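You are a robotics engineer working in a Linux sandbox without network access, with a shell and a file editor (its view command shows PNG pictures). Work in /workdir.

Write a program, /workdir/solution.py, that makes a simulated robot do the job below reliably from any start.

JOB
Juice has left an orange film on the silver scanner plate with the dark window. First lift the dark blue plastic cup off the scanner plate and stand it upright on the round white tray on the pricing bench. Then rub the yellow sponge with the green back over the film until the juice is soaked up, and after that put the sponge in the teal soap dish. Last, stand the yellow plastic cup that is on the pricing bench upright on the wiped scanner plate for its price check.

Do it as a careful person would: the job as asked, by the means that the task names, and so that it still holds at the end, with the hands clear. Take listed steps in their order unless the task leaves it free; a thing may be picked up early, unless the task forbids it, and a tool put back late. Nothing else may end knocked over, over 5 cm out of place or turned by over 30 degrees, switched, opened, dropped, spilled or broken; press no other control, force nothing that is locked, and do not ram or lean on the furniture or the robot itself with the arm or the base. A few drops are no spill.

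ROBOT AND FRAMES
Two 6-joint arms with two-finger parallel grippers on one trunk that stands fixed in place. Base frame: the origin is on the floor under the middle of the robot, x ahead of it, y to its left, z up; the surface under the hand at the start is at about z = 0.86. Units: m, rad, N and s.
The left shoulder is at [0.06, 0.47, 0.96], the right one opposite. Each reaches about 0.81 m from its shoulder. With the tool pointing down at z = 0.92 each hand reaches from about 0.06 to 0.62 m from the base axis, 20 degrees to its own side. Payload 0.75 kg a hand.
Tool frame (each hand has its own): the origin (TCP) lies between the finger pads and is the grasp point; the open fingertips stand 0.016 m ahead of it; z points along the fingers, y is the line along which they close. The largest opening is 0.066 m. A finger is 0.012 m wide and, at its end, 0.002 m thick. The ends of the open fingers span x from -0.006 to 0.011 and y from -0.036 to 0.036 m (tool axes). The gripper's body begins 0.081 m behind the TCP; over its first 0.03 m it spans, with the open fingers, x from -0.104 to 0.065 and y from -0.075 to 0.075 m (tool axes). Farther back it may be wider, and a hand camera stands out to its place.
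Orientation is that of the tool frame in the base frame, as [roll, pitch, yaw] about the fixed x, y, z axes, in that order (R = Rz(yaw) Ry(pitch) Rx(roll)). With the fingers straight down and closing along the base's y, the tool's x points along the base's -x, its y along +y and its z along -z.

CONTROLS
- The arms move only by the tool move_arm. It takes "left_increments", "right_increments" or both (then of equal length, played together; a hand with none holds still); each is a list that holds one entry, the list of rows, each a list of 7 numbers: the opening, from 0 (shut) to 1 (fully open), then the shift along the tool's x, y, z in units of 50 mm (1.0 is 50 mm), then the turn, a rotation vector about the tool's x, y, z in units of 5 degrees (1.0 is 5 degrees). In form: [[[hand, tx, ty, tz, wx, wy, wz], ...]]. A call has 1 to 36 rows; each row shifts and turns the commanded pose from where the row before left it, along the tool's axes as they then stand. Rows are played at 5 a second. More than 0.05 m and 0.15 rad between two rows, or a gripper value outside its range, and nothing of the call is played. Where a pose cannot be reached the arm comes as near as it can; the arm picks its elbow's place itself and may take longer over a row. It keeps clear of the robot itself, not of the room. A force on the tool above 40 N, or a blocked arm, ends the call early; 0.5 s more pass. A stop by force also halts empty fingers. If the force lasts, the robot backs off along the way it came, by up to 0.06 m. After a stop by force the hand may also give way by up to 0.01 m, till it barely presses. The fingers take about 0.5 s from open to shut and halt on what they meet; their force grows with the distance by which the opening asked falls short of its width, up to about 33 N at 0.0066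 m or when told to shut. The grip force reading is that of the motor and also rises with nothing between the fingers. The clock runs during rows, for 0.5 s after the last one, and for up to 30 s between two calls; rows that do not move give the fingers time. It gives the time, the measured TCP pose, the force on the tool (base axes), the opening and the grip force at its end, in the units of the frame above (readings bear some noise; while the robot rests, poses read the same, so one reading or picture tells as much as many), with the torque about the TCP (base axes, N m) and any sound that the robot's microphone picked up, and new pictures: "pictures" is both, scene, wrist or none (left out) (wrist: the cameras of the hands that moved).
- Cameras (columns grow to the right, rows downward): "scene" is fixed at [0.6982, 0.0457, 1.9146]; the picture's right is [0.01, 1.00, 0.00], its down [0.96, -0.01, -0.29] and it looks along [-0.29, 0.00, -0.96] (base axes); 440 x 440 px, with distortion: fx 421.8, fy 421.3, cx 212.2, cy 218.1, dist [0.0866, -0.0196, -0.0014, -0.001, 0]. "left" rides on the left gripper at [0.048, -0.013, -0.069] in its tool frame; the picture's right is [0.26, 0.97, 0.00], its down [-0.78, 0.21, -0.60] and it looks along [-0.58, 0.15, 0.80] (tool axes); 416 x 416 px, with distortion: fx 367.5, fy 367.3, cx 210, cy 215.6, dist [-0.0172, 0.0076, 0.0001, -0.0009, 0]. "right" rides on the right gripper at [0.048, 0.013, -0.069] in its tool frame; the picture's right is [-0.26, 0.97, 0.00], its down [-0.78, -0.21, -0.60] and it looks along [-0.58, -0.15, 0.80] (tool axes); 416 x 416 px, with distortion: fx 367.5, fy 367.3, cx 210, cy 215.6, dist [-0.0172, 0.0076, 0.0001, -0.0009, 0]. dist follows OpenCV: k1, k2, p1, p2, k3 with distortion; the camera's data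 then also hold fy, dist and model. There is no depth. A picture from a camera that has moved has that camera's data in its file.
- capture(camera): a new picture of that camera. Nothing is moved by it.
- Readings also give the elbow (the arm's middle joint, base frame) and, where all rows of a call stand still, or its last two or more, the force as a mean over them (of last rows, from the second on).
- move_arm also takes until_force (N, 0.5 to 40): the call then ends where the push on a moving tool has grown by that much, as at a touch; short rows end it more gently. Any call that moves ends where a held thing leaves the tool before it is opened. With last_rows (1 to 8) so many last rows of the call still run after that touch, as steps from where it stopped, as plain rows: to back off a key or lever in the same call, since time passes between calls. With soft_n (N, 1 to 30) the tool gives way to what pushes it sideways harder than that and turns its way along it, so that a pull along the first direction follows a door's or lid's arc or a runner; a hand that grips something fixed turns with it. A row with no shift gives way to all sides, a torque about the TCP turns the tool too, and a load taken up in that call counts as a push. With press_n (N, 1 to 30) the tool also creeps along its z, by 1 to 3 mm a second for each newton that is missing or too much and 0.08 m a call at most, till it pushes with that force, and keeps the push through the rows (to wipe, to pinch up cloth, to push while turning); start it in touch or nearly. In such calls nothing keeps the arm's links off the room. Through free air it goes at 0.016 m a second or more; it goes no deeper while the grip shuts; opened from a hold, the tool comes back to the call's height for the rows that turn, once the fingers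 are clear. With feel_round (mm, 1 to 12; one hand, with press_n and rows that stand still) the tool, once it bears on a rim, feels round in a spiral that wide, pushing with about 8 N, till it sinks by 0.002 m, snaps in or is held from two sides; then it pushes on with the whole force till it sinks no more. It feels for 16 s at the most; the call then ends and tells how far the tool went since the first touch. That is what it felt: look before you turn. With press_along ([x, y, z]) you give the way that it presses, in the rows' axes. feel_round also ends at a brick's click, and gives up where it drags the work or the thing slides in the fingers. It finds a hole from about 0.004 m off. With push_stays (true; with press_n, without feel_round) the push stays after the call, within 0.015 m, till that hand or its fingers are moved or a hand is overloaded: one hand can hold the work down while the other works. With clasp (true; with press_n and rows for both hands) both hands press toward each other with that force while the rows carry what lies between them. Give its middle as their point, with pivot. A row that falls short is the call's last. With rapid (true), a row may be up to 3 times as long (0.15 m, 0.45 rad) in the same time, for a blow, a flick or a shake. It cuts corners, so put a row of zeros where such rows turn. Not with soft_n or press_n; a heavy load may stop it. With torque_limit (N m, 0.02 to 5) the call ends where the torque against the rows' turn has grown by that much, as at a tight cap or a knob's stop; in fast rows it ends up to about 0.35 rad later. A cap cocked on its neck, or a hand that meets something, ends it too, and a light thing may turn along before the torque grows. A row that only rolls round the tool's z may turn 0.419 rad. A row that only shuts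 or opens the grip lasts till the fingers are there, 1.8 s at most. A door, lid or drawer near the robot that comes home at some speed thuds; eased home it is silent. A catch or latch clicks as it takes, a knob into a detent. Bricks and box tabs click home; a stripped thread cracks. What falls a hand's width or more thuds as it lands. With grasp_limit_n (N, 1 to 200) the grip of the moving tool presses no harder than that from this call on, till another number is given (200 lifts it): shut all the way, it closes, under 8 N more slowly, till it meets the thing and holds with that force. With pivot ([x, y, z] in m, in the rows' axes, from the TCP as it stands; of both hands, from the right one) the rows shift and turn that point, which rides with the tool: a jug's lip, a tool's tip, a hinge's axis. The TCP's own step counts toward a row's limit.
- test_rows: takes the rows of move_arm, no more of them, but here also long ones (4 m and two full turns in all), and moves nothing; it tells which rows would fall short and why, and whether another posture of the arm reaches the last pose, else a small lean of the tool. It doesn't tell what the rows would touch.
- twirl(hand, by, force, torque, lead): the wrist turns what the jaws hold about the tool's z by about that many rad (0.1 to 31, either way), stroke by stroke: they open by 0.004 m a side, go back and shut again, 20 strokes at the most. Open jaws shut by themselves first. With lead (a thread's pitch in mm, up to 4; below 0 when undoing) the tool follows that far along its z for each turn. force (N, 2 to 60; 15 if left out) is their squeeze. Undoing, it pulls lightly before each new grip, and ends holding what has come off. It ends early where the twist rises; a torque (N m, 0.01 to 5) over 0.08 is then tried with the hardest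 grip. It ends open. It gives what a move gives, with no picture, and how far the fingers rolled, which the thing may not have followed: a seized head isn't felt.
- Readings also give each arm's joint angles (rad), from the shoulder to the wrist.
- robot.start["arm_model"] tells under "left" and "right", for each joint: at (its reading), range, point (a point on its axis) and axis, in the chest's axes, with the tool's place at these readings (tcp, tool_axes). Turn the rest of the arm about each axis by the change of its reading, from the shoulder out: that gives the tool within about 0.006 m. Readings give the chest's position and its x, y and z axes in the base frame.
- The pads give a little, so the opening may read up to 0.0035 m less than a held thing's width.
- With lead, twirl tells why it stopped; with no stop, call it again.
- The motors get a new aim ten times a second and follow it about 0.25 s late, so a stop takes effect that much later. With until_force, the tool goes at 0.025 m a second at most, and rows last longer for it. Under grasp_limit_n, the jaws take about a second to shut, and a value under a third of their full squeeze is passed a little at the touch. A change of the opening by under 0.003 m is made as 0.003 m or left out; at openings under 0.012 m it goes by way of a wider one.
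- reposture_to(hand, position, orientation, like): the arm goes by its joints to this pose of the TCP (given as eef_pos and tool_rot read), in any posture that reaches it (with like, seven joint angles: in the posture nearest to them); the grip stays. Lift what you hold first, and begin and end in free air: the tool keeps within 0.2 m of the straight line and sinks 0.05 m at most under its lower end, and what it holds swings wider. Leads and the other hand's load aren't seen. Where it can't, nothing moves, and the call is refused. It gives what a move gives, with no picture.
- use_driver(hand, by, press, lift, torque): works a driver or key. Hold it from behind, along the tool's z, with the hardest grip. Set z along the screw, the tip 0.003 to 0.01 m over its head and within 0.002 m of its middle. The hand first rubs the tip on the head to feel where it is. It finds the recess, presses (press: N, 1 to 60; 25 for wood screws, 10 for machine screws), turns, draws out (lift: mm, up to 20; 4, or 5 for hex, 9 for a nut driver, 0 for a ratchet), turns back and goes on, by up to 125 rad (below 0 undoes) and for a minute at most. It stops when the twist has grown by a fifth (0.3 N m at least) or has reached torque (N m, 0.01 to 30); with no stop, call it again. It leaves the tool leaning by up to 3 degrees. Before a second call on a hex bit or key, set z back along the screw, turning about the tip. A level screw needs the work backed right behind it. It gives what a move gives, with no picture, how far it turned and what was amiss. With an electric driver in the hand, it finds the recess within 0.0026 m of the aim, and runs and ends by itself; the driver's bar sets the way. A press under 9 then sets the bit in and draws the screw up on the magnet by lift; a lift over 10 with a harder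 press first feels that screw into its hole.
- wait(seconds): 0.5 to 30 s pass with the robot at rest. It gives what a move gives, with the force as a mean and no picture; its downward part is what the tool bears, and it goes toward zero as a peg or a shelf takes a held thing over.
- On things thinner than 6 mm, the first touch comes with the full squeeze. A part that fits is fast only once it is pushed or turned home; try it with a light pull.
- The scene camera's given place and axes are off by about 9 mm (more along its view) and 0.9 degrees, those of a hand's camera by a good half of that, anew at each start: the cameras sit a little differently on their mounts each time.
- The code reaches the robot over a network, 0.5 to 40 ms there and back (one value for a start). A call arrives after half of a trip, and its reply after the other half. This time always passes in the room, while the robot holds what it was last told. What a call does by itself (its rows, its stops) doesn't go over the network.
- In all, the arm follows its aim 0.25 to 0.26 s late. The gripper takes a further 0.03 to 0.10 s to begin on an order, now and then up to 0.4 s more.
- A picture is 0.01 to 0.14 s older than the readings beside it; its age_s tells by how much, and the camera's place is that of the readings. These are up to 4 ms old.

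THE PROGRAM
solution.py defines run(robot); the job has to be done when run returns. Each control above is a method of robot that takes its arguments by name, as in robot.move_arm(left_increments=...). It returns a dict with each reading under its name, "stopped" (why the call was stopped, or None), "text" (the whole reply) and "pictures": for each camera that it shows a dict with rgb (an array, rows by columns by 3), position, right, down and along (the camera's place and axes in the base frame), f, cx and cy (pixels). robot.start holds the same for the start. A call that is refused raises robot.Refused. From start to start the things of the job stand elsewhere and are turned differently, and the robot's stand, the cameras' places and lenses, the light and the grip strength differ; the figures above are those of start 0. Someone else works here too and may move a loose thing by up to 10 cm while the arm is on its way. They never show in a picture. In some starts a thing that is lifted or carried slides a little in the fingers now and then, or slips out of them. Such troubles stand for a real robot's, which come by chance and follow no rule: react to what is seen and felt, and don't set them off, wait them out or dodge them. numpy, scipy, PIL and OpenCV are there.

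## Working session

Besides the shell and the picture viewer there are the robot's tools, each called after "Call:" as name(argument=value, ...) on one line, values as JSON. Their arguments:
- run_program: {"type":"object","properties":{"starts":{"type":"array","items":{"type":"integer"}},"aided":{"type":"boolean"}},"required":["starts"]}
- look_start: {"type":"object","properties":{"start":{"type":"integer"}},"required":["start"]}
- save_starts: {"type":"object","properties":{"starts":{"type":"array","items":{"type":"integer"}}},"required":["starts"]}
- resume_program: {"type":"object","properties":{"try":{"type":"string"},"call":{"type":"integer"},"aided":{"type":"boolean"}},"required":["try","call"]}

Start 0 reads:
clock: 0.0
left_eef_pos: [0.3043, 0.2869, 1.1714]
left_tool_rot: [3.136, -0.007, -3.141]
left_ft_force: [0.4, 0.3, 0.1]
left_ft_torque: [-0.02, 0.01, -0.02]
left_gripper_width: 0.066
left_finger_force: 0.0
left_joint angles: [0.642, -0.11, 0.0, 1.318, 0.002, 1.941, 0.641]
left_elbow: [0.081, 0.4539, 1.2651]
right_eef_pos: [0.2894, -0.0194, 1.072]
right_tool_rot: [-3.131, -0.005, -3.14]
right_ft_force: [-1.1, -2.4, -2.1]
right_ft_torque: [0.03, -0.02, -0.01]
right_gripper_width: 0.066
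right_finger_force: 0.1
right_joint angles: [1.1, 0.646, 0.0, 0.557, 0.0, 1.951, 1.098]
right_elbow: [0.1639, -0.2669, 1.1639]
chest position: [-0.0, -0.0, 0.96]
chest axes: [[1.0, 0.0, 0.0], [0.0, 1.0, 0.0], [0.0, 0.0, 1.0]]
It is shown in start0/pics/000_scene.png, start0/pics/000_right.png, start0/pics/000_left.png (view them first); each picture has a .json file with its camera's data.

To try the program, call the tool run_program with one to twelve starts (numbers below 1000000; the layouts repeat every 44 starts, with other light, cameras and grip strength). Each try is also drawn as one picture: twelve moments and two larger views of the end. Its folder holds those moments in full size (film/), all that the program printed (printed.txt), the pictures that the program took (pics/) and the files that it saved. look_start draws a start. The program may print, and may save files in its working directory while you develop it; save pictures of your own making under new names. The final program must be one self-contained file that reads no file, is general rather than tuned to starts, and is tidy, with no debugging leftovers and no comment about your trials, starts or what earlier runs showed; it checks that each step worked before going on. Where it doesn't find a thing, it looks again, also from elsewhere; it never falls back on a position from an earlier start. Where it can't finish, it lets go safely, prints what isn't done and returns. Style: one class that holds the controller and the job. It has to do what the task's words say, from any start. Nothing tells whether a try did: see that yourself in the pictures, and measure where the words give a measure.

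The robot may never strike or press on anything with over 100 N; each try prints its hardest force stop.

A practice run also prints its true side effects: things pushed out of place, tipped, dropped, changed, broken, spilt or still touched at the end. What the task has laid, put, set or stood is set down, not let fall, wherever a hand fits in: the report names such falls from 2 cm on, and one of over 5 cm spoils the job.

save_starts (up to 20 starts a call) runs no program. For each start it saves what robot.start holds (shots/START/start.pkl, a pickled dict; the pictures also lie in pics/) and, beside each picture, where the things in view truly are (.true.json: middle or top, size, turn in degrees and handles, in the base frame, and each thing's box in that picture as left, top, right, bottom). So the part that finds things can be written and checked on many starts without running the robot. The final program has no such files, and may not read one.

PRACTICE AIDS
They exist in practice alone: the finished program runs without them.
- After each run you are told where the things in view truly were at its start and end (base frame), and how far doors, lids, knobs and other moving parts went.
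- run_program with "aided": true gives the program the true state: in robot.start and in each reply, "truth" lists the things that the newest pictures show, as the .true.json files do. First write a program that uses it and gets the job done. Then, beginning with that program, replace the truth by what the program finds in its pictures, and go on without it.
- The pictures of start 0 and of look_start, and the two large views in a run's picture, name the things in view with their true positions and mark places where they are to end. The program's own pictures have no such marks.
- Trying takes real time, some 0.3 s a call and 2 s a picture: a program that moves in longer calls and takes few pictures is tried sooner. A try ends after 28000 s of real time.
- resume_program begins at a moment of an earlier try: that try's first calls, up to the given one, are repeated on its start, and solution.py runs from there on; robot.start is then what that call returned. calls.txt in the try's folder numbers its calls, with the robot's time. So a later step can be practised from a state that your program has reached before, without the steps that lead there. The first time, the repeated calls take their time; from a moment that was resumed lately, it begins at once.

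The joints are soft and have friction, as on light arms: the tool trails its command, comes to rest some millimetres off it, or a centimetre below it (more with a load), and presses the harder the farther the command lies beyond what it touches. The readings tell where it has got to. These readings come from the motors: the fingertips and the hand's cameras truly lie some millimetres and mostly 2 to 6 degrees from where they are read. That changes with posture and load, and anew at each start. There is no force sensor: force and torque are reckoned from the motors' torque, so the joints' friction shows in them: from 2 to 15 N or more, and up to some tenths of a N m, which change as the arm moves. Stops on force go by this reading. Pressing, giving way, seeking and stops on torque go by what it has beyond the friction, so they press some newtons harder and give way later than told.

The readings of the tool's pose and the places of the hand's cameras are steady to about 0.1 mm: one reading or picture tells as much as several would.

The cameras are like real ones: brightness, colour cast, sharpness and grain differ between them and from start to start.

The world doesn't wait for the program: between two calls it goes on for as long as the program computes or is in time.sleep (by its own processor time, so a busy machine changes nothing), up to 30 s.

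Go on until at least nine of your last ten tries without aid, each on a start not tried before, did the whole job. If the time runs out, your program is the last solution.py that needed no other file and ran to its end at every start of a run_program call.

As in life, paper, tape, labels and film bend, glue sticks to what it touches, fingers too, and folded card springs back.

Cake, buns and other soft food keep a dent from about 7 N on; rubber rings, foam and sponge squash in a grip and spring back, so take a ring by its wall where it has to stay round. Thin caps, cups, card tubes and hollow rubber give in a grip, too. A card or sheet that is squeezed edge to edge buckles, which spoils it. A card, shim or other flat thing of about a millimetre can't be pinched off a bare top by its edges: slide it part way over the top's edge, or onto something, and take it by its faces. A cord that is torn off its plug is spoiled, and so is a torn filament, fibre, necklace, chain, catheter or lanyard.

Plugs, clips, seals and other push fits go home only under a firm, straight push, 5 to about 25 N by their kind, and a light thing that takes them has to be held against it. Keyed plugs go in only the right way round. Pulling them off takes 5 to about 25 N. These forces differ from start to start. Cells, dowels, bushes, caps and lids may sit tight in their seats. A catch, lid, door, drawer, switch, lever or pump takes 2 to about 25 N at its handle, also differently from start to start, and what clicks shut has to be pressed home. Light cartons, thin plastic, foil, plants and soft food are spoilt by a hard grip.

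```bash
cd /workdir; ls -laR . | head -50; cat start0/pics/*.json; nproc; free -g; python3 -c "import cv2,scipy,numpy,sys;print(cv2.__version__,scipy.__version__,numpy.__version__,sys.version)"
```

```text
.:
total 16
drwxr-xr-x  4 agent agent 4096 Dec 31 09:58 .
drwxr-xr-x 22 root  root  4096 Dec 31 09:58 ..
drwxr-xr-x  2 agent agent 4096 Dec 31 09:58 pics
drwxr-xr-x  3 agent agent 4096 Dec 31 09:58 start0

./pics:
total 8
drwxr-xr-x 2 agent agent 4096 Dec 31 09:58 .
drwxr-xr-x 4 agent agent 4096 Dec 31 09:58 ..

./start0:
total 12
drwxr-xr-x 3 agent agent 4096 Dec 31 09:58 .
drwxr-xr-x 4 agent agent 4096 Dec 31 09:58 ..
drwxr-xr-x 2 agent agent 4096 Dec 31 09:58 pics

./start0/pics:
total 776
drwxr-xr-x 2 agent agent   4096 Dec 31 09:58 .
drwxr-xr-x 3 agent agent   4096 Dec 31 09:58 ..
-rw-r--r-- 1 agent agent    275 Jan  1  1970 000_left.json
-rw-r--r-- 1 agent agent 208065 Jan  1  1970 000_left.png
-rw-r--r-- 1 agent agent    279 Jan  1  1970 000_right.json
-rw-r--r-- 1 agent agent 248874 Jan  1  1970 000_right.png
-rw-r--r-- 1 agent agent    273 Jan  1  1970 000_scene.json
-rw-r--r-- 1 agent agent 313209 Jan  1  1970 000_scene.png
{"position": [0.2565, 0.2735, 1.24], "right": [-0.2558, 0.9667, 0.0066], "down": [0.7795, 0.2022, 0.5929], "along": [0.5717, 0.1567, -0.8053], "f": 367.5, "cx": 210.0, "cy": 215.6, "fy": 367.3, "dist": [-0.0172, 0.0076, 0.0001, -0.0009, 0], "model": "radial", "age_s": 0.038}{"position": [0.2412, -0.0059, 1.1416], "right": [0.2539, 0.9672, -0.0117], "down": [0.7791, -0.1973, 0.595], "along": [0.5732, -0.1602, -0.8036], "f": 367.5, "cx": 210.0, "cy": 215.6, "fy": 367.3, "dist": [-0.0172, 0.0076, 0.0001, -0.0009, 0], "model": "radial", "age_s": 0.042}{"position": [0.6982, 0.0457, 1.9146], "right": [0.0089, 1.0, 0.0], "down": [0.9562, -0.0085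, -0.2927], "along": [-0.2927, 0.0026, -0.9562], "f": 421.8, "cx": 212.2, "cy": 218.1, "fy": 421.3, "dist": [0.0866, -0.0196, -0.0014, -0.001, 0], "model": "radial", "age_s": 0.039}2
               total        used        free      shared  buff/cache   available
Mem:               3           0           3           0           0           3
Swap:              0           0           0
4.12.0 1.16.1 2.3.5 3.13.15 (main, Aug  5 2026, 12:25:43) [GCC 15.3.0]
```

View /workdir/start0/pics/000_scene.png

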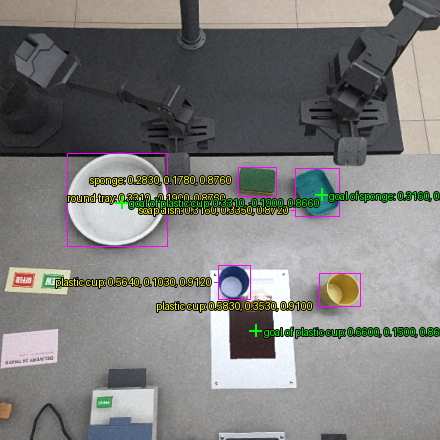

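View /workdir/start0/pics/000_right.png

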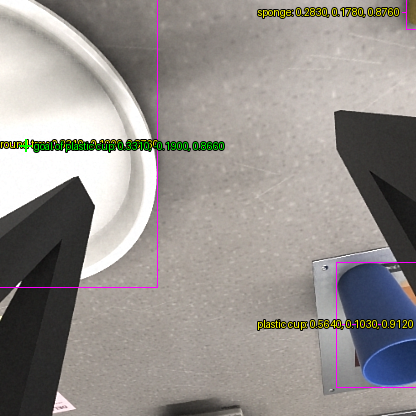

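View /workdir/start0/pics/000_left.png

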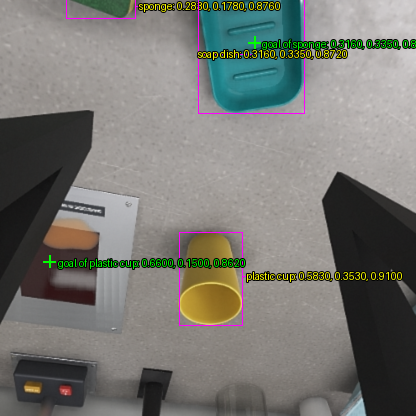

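Call:
save_starts(starts=[0,1,2,3,4,5,6,7,8,9,10,11,12,13,14,15,16,17,18,19])

```text
shots/0: start.pkl, pics/000_scene.true.json, pics/000_right.true.json, pics/000_left.true.json
shots/1: start.pkl, pics/000_scene.true.json, pics/000_right.true.json, pics/000_left.true.json
shots/2: start.pkl, pics/000_scene.true.json, pics/000_right.true.json, pics/000_left.true.json
shots/3: start.pkl, pics/000_scene.true.json, pics/000_right.true.json, pics/000_left.true.json
shots/4: start.pkl, pics/000_scene.true.json, pics/000_right.true.json, pics/000_left.true.json
shots/5: start.pkl, pics/000_scene.true.json, pics/000_right.true.json, pics/000_left.true.json
shots/6: start.pkl, pics/000_scene.true.json, pics/000_right.true.json, pics/000_left.true.json
shots/7: start.pkl, pics/000_scene.true.json, pics/000_right.true.json, pics/000_left.true.json
shots/8: start.pkl, pics/000_scene.true.json, pics/000_right.true.json, pics/000_left.true.json
shots/9: start.pkl, pics/000_scene.true.json, pics/000_right.true.json, pics/000_left.true.json
shots/10: start.pkl, pics/000_scene.true.json, pics/000_right.true.json, pics/000_left.true.json
shots/11: start.pkl, pics/000_scene.true.json, pics/000_right.true.json, pics/000_left.true.json
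shots/12: start.pkl, pics/000_scene.true.json, pics/000_right.true.json, pics/000_left.true.json
shots/13: start.pkl, pics/000_scene.true.json, pics/000_right.true.json, pics/000_left.true.json
shots/14: start.pkl, pics/000_scene.true.json, pics/000_right.true.json, pics/000_left.true.json
shots/15: start.pkl, pics/000_scene.true.json, pics/000_right.true.json, pics/000_left.true.json
shots/16: start.pkl, pics/000_scene.true.json, pics/000_right.true.json, pics/000_left.true.json
shots/17: start.pkl, pics/000_scene.true.json, pics/000_right.true.json, pics/000_left.true.json
shots/18: start.pkl, pics/000_scene.true.json, pics/000_right.true.json, pics/000_left.true.json
shots/19: start.pkl, pics/000_scene.true.json, pics/000_right.true.json, pics/000_left.true.json
```

```bash
cd /workdir; ls -R shots | head -30; cat shots/0/pics/*.true.json
```

```text
shots:
0
1
10
11
12
13
14
15
16
17
18
19
2
3
4
5
6
7
8
9

shots/0:
pics
start.pkl

shots/0/pics:
000_left.json
000_left.png
000_left.true.json
{"time_s": 0.0, "things": [{"name": "plastic cup", "centre": [0.564, 0.103, 0.912], "size": [0.074, 0.072, 0.1], "yaw": -119.0, "tilt": 0, "foot_top_z": [0.862, 0.962]}, {"name": "round tray", "centre": [0.331, -0.19, 0.876], "size": [0.254, 0.254, 0.032], "yaw": -7.0, "tilt": 0, "foot_top_z": [0.86, 0.892]}, {"name": "sponge", "centre": [0.283, 0.178, 0.876], "corners": [[0.318, 0.219, 0.863], [0.259, 0.226, 0.877], [0.248, 0.137, 0.889], [0.307, 0.13, 0.863]], "top_z": 0.892, "box": [66, -2, 135, 18]}, {"name": "soap dish", "centre": [0.316, 0.335, 0.872], "size": [0.125, 0.09, 0.024], "yaw": -158.0, "tilt": 0, "foot_top_z": [0.86, 0.884], "box": [198, -2, 304, 113]}, {"name": "plastic cup", "centre": [0.583, 0.353, 0.91], "size": [0.074, 0.072, 0.1], "yaw": 96.0, "tilt": 0, "foot_top_z":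 [0.86, 0.96], "box": [179, 232, 242, 325]}, {"name": "scanner plate", "top": [0.66, 0.15, 0.862], "size": [0.2, 0.28], "yaw": -90.0}]}{"time_s": 0.0, "things": [{"name": "plastic cup", "centre": [0.564, 0.103, 0.912], "size": [0.074, 0.072, 0.1], "yaw": -119.0, "tilt": 0, "foot_top_z": [0.862, 0.962], "box": [336, 262, 427, 387]}, {"name": "round tray", "centre": [0.331, -0.19, 0.876], "size": [0.254, 0.254, 0.032], "yaw": -7.0, "tilt": 0, "foot_top_z": [0.86, 0.892], "box": [-8, -2, 157, 287]}, {"name": "sponge", "centre": [0.283, 0.178, 0.876], "corners": [[0.318, 0.219, 0.863], [0.259, 0.226, 0.877], [0.248, 0.137, 0.889], [0.307, 0.13, 0.863]], "top_z": 0.892, "box": [406, -1, 427, 29]}, {"name": "soap dish", "centre": [0.316, 0.335, 0.872], "size": [0.125, 0.09, 0.024], "yaw": -158.0, "tilt": 0, "foot_top_z": [0.86, 0.884]}, {"name": "plastic cup", "centre": [0.583, 0.353, 0.91], "size": [0.074, 0.072, 0.1], "yaw": 96.0, "tilt": 0, "foot_top_z": [0.86, 0.96]}, {"name": "scanner plate", "top": [0.66, 0.15, 0.862], "size": [0.2, 0.28], "yaw": -90.0}]}{"time_s": 0.0, "things": [{"name": "plastic cup", "centre": [0.564, 0.103, 0.912], "size": [0.074, 0.072, 0.1], "yaw": -119.0, "tilt": 0, "foot_top_z": [0.862, 0.962], "box": [218, 265, 250, 299]}, {"name": "round tray", "centre": [0.331, -0.19, 0.876], "size": [0.254, 0.254, 0.032], "yaw": -7.0, "tilt": 0, "foot_top_z": [0.86, 0.892], "box": [67, 153, 167, 246]}, {"name": "sponge", "centre": [0.283, 0.178, 0.876], "corners": [[0.318, 0.219, 0.863], [0.259, 0.226, 0.877], [0.248, 0.137, 0.889], [0.307, 0.13, 0.863]], "top_z": 0.892, "box": [238, 167, 276, 196]}, {"name": "soap dish", "centre": [0.316, 0.335, 0.872], "size": [0.125, 0.09, 0.024], "yaw": -158.0, "tilt": 0, "foot_top_z": [0.86, 0.884], "box": [295, 168, 339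, 216]}, {"name": "plastic cup", "centre": [0.583, 0.353, 0.91], "size": [0.074, 0.072, 0.1], "yaw": 96.0, "tilt": 0, "foot_top_z": [0.86, 0.96], "box": [319, 273, 360, 306]}, {"name": "scanner plate", "top": [0.66, 0.15, 0.862], "size": [0.2, 0.28], "yaw": -90.0}]}
```

Call:
save_starts(starts=[20,21,22,23,24,25,26,27,28,29,30,31,32,33,34,35,36,37,38,39])

```text
shots/20: start.pkl, pics/000_scene.true.json, pics/000_right.true.json, pics/000_left.true.json
shots/21: start.pkl, pics/000_scene.true.json, pics/000_right.true.json, pics/000_left.true.json
shots/22: start.pkl, pics/000_scene.true.json, pics/000_right.true.json, pics/000_left.true.json
shots/23: start.pkl, pics/000_scene.true.json, pics/000_right.true.json, pics/000_left.true.json
shots/24: start.pkl, pics/000_scene.true.json, pics/000_right.true.json, pics/000_left.true.json
shots/25: start.pkl, pics/000_scene.true.json, pics/000_right.true.json, pics/000_left.true.json
shots/26: start.pkl, pics/000_scene.true.json, pics/000_right.true.json, pics/000_left.true.json
shots/27: start.pkl, pics/000_scene.true.json, pics/000_right.true.json, pics/000_left.true.json
shots/28: start.pkl, pics/000_scene.true.json, pics/000_right.true.json, pics/000_left.true.json
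shots/29: start.pkl, pics/000_scene.true.json, pics/000_right.true.json, pics/000_left.true.json
shots/30: start.pkl, pics/000_scene.true.json, pics/000_right.true.json, pics/000_left.true.json
shots/31: start.pkl, pics/000_scene.true.json, pics/000_right.true.json, pics/000_left.true.json
shots/32: start.pkl, pics/000_scene.true.json, pics/000_right.true.json, pics/000_left.true.json
shots/33: start.pkl, pics/000_scene.true.json, pics/000_right.true.json, pics/000_left.true.json
shots/34: start.pkl, pics/000_scene.true.json, pics/000_right.true.json, pics/000_left.true.json
shots/35: start.pkl, pics/000_scene.true.json, pics/000_right.true.json, pics/000_left.true.json
shots/36: start.pkl, pics/000_scene.true.json, pics/000_right.true.json, pics/000_left.true.json
shots/37: start.pkl, pics/000_scene.true.json, pics/000_right.true.json, pics/000_left.true.json
shots/38: start.pkl, pics/000_scene.true.json, pics/000_right.true.json, pics/000_left.true.json
shots/39: start.pkl, pics/000_scene.true.json, pics/000_right.true.json, pics/000_left.true.json
```

```bash
cd /workdir; python3 -c "
import pickle,numpy as np
s=pickle.load(open('shots/0/start.pkl','rb'))
for k,v in s.items():
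    if k=='pictures':
        for c,p in v.items():
            print(c,{a:(b.shape if hasattr(b,'shape') and a=='rgb' else b) for a,b in p.items()})
    else: print(k,repr(v))
"
python3 -c "
from PIL import Image
im=Image.new('RGB',(440*4,440*3))
for i in range(12): im.paste(Image.open(f'shots/{i}/pics/000_scene.png'),(440*(i%4),440*(i//4)))
im.save('/tmp/m.png')
"
```

```text
stopped None
text 'clock: 0.0\nleft_eef_pos: [0.3043, 0.2869, 1.1714]\nleft_tool_rot: [3.136, -0.007, -3.141]\nleft_ft_force: [0.4, 0.3, 0.1]\nleft_ft_torque: [-0.02, 0.01, -0.02]\nleft_gripper_width: 0.066\nleft_finger_force: 0.0\nleft_joint angles: [0.642, -0.11, 0.0, 1.318, 0.002, 1.941, 0.641]\nleft_elbow: [0.081, 0.4539, 1.2651]\nright_eef_pos: [0.2894, -0.0194, 1.072]\nright_tool_rot: [-3.131, -0.005, -3.14]\nright_ft_force: [-1.1, -2.4, -2.1]\nright_ft_torque: [0.03, -0.02, -0.01]\nright_gripper_width: 0.066\nright_finger_force: 0.1\nright_joint angles: [1.1, 0.646, 0.0, 0.557, 0.0, 1.951, 1.098]\nright_elbow: [0.1639, -0.2669, 1.1639]\nchest position: [-0.0, -0.0, 0.96]\nchest axes: [[1.0, 0.0, 0.0], [0.0, 1.0, 0.0], [0.0, 0.0, 1.0]]'
clock 0.0
left_eef_pos [0.3043, 0.2869, 1.1714]
left_tool_rot [3.136, -0.007, -3.141]
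left_ft_force [0.4, 0.3, 0.1]
left_ft_torque [-0.02, 0.01, -0.02]
left_gripper_width 0.066
left_finger_force 0.0
left_joint angles [0.642, -0.11, 0.0, 1.318, 0.002, 1.941, 0.641]
left_elbow [0.081, 0.4539, 1.2651]
right_eef_pos [0.2894, -0.0194, 1.072]
right_tool_rot [-3.131, -0.005, -3.14]
right_ft_force [-1.1, -2.4, -2.1]
right_ft_torque [0.03, -0.02, -0.01]
right_gripper_width 0.066
right_finger_force 0.1
right_joint angles [1.1, 0.646, 0.0, 0.557, 0.0, 1.951, 1.098]
right_elbow [0.1639, -0.2669, 1.1639]
chest position [-0.0, -0.0, 0.96]
chest axes [[1.0, 0.0, 0.0], [0.0, 1.0, 0.0], [0.0, 0.0, 1.0]]
scene {'position': array([0.6982, 0.0457, 1.9146]), 'right': array([0.0089, 1.    , 0.    ]), 'down': array([ 0.9562, -0.0085, -0.2927]), 'along': array([-0.2927,  0.0026, -0.9562]), 'f': 421.8, 'cx': 212.2, 'cy': 218.1, 'fy': 421.3, 'dist': array([ 0.0866, -0.0196, -0.0014, -0.001 ,  0.    ]), 'model': 'radial', 'age_s': 0.039, 'rgb': (440, 440, 3)}
right {'position': array([ 0.2412, -0.0059,  1.1416]), 'right': array([ 0.2539,  0.9672, -0.0117]), 'down': array([ 0.7791, -0.1973,  0.595 ]), 'along': array([ 0.5732, -0.1602, -0.8036]), 'f': 367.5, 'cx': 210.0, 'cy': 215.6, 'fy': 367.3, 'dist': array([-0.0172,  0.0076,  0.0001, -0.0009,  0.    ]), 'model': 'radial', 'age_s': 0.042, 'rgb': (416, 416, 3)}
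left {'position': array([0.2565, 0.2735, 1.24  ]), 'right': array([-0.2558,  0.9667,  0.0066]), 'down': array([0.7795, 0.2022, 0.5929]), 'along': array([ 0.5717,  0.1567, -0.8053]), 'f': 367.5, 'cx': 210.0, 'cy': 215.6, 'fy': 367.3, 'dist': array([-0.0172,  0.0076,  0.0001, -0.0009,  0.    ]), 'model': 'radial', 'age_s': 0.038, 'rgb': (416, 416, 3)}
arm_model {'left': {'at': [0.64193, -0.10926, 0.0, 1.31825, 0.00105, 1.94168, 0.64106], 'range': [[-3.05433, 3.05433], [-1.81514, 1.22173], [0.0, 0.0], [0.03491, 3.10669], [-3.05433, 3.05433], [-1.8326, 2.19911], [-3.05433, 3.05433]], 'point': [[0.06, 0.47, -0.048], [0.06, 0.47, 0.0], [0.06, 0.47, 0.0], [0.0812, 0.4541, 0.3047], [0.2311, 0.3421, 0.3755], [0.306, 0.2862, 0.4109], [0.3051, 0.2866, 0.3062]], 'axis': [[0.0, 0.0, -1.0], [0.5987, 0.801, 0.0], [0.0, 0.0, 0.0], [0.5987, 0.801, 0.0], [-0.7491, 0.5599, -0.354], [0.599, 0.8008, -0.001], [0.0079, -0.0046, 1.0]], 'slides': [False, False, False, False, False, False, False], 'tcp': [0.3045, 0.2871, 0.2112], 'tool_axes': [[-1.0, 0.0004, 0.0071], [0.0004, 1.0, 0.0046], [-0.0071, 0.0046, -1.0]]}, 'right': {'at': [1.09956, 0.64577, 0.0, 0.55676, 0.00087, 1.9518, 1.09746], 'range': [[-3.05433, 3.05433], [-1.81514, 1.22173], [0.0, 0.0], [0.03491, 3.10669], [-3.05433, 3.05433], [-1.8326, 2.19911], [-3.05433, 3.05433]], 'point': [[0.06, -0.47, -0.0481], [0.06, -0.47, 0.0], [0.06, -0.47, 0.0], [0.1635, -0.2668, 0.2038], [0.2482, -0.1005, 0.2758], [0.2906, -0.0174, 0.3118], [0.2899, -0.0185, 0.207]], 'axis': [[0.0, 0.0, 1.0], [-0.891, 0.4539, 0.0], [0.0, 0.0, 0.0], [-0.891, 0.4539, 0.0], [0.4235, 0.8313, 0.3601], [-0.8912, 0.4537, 0.0008], [-0.0064, -0.0109, -0.9999]], 'slides': [False, False, False, False, False, False, False], 'tcp': [0.2894, -0.0195, 0.1121], 'tool_axes': [[-1.0,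 -0.0017, 0.0057], [-0.0017, 0.9999, -0.0109], [-0.0056, -0.0109, -0.9999]]}}
```

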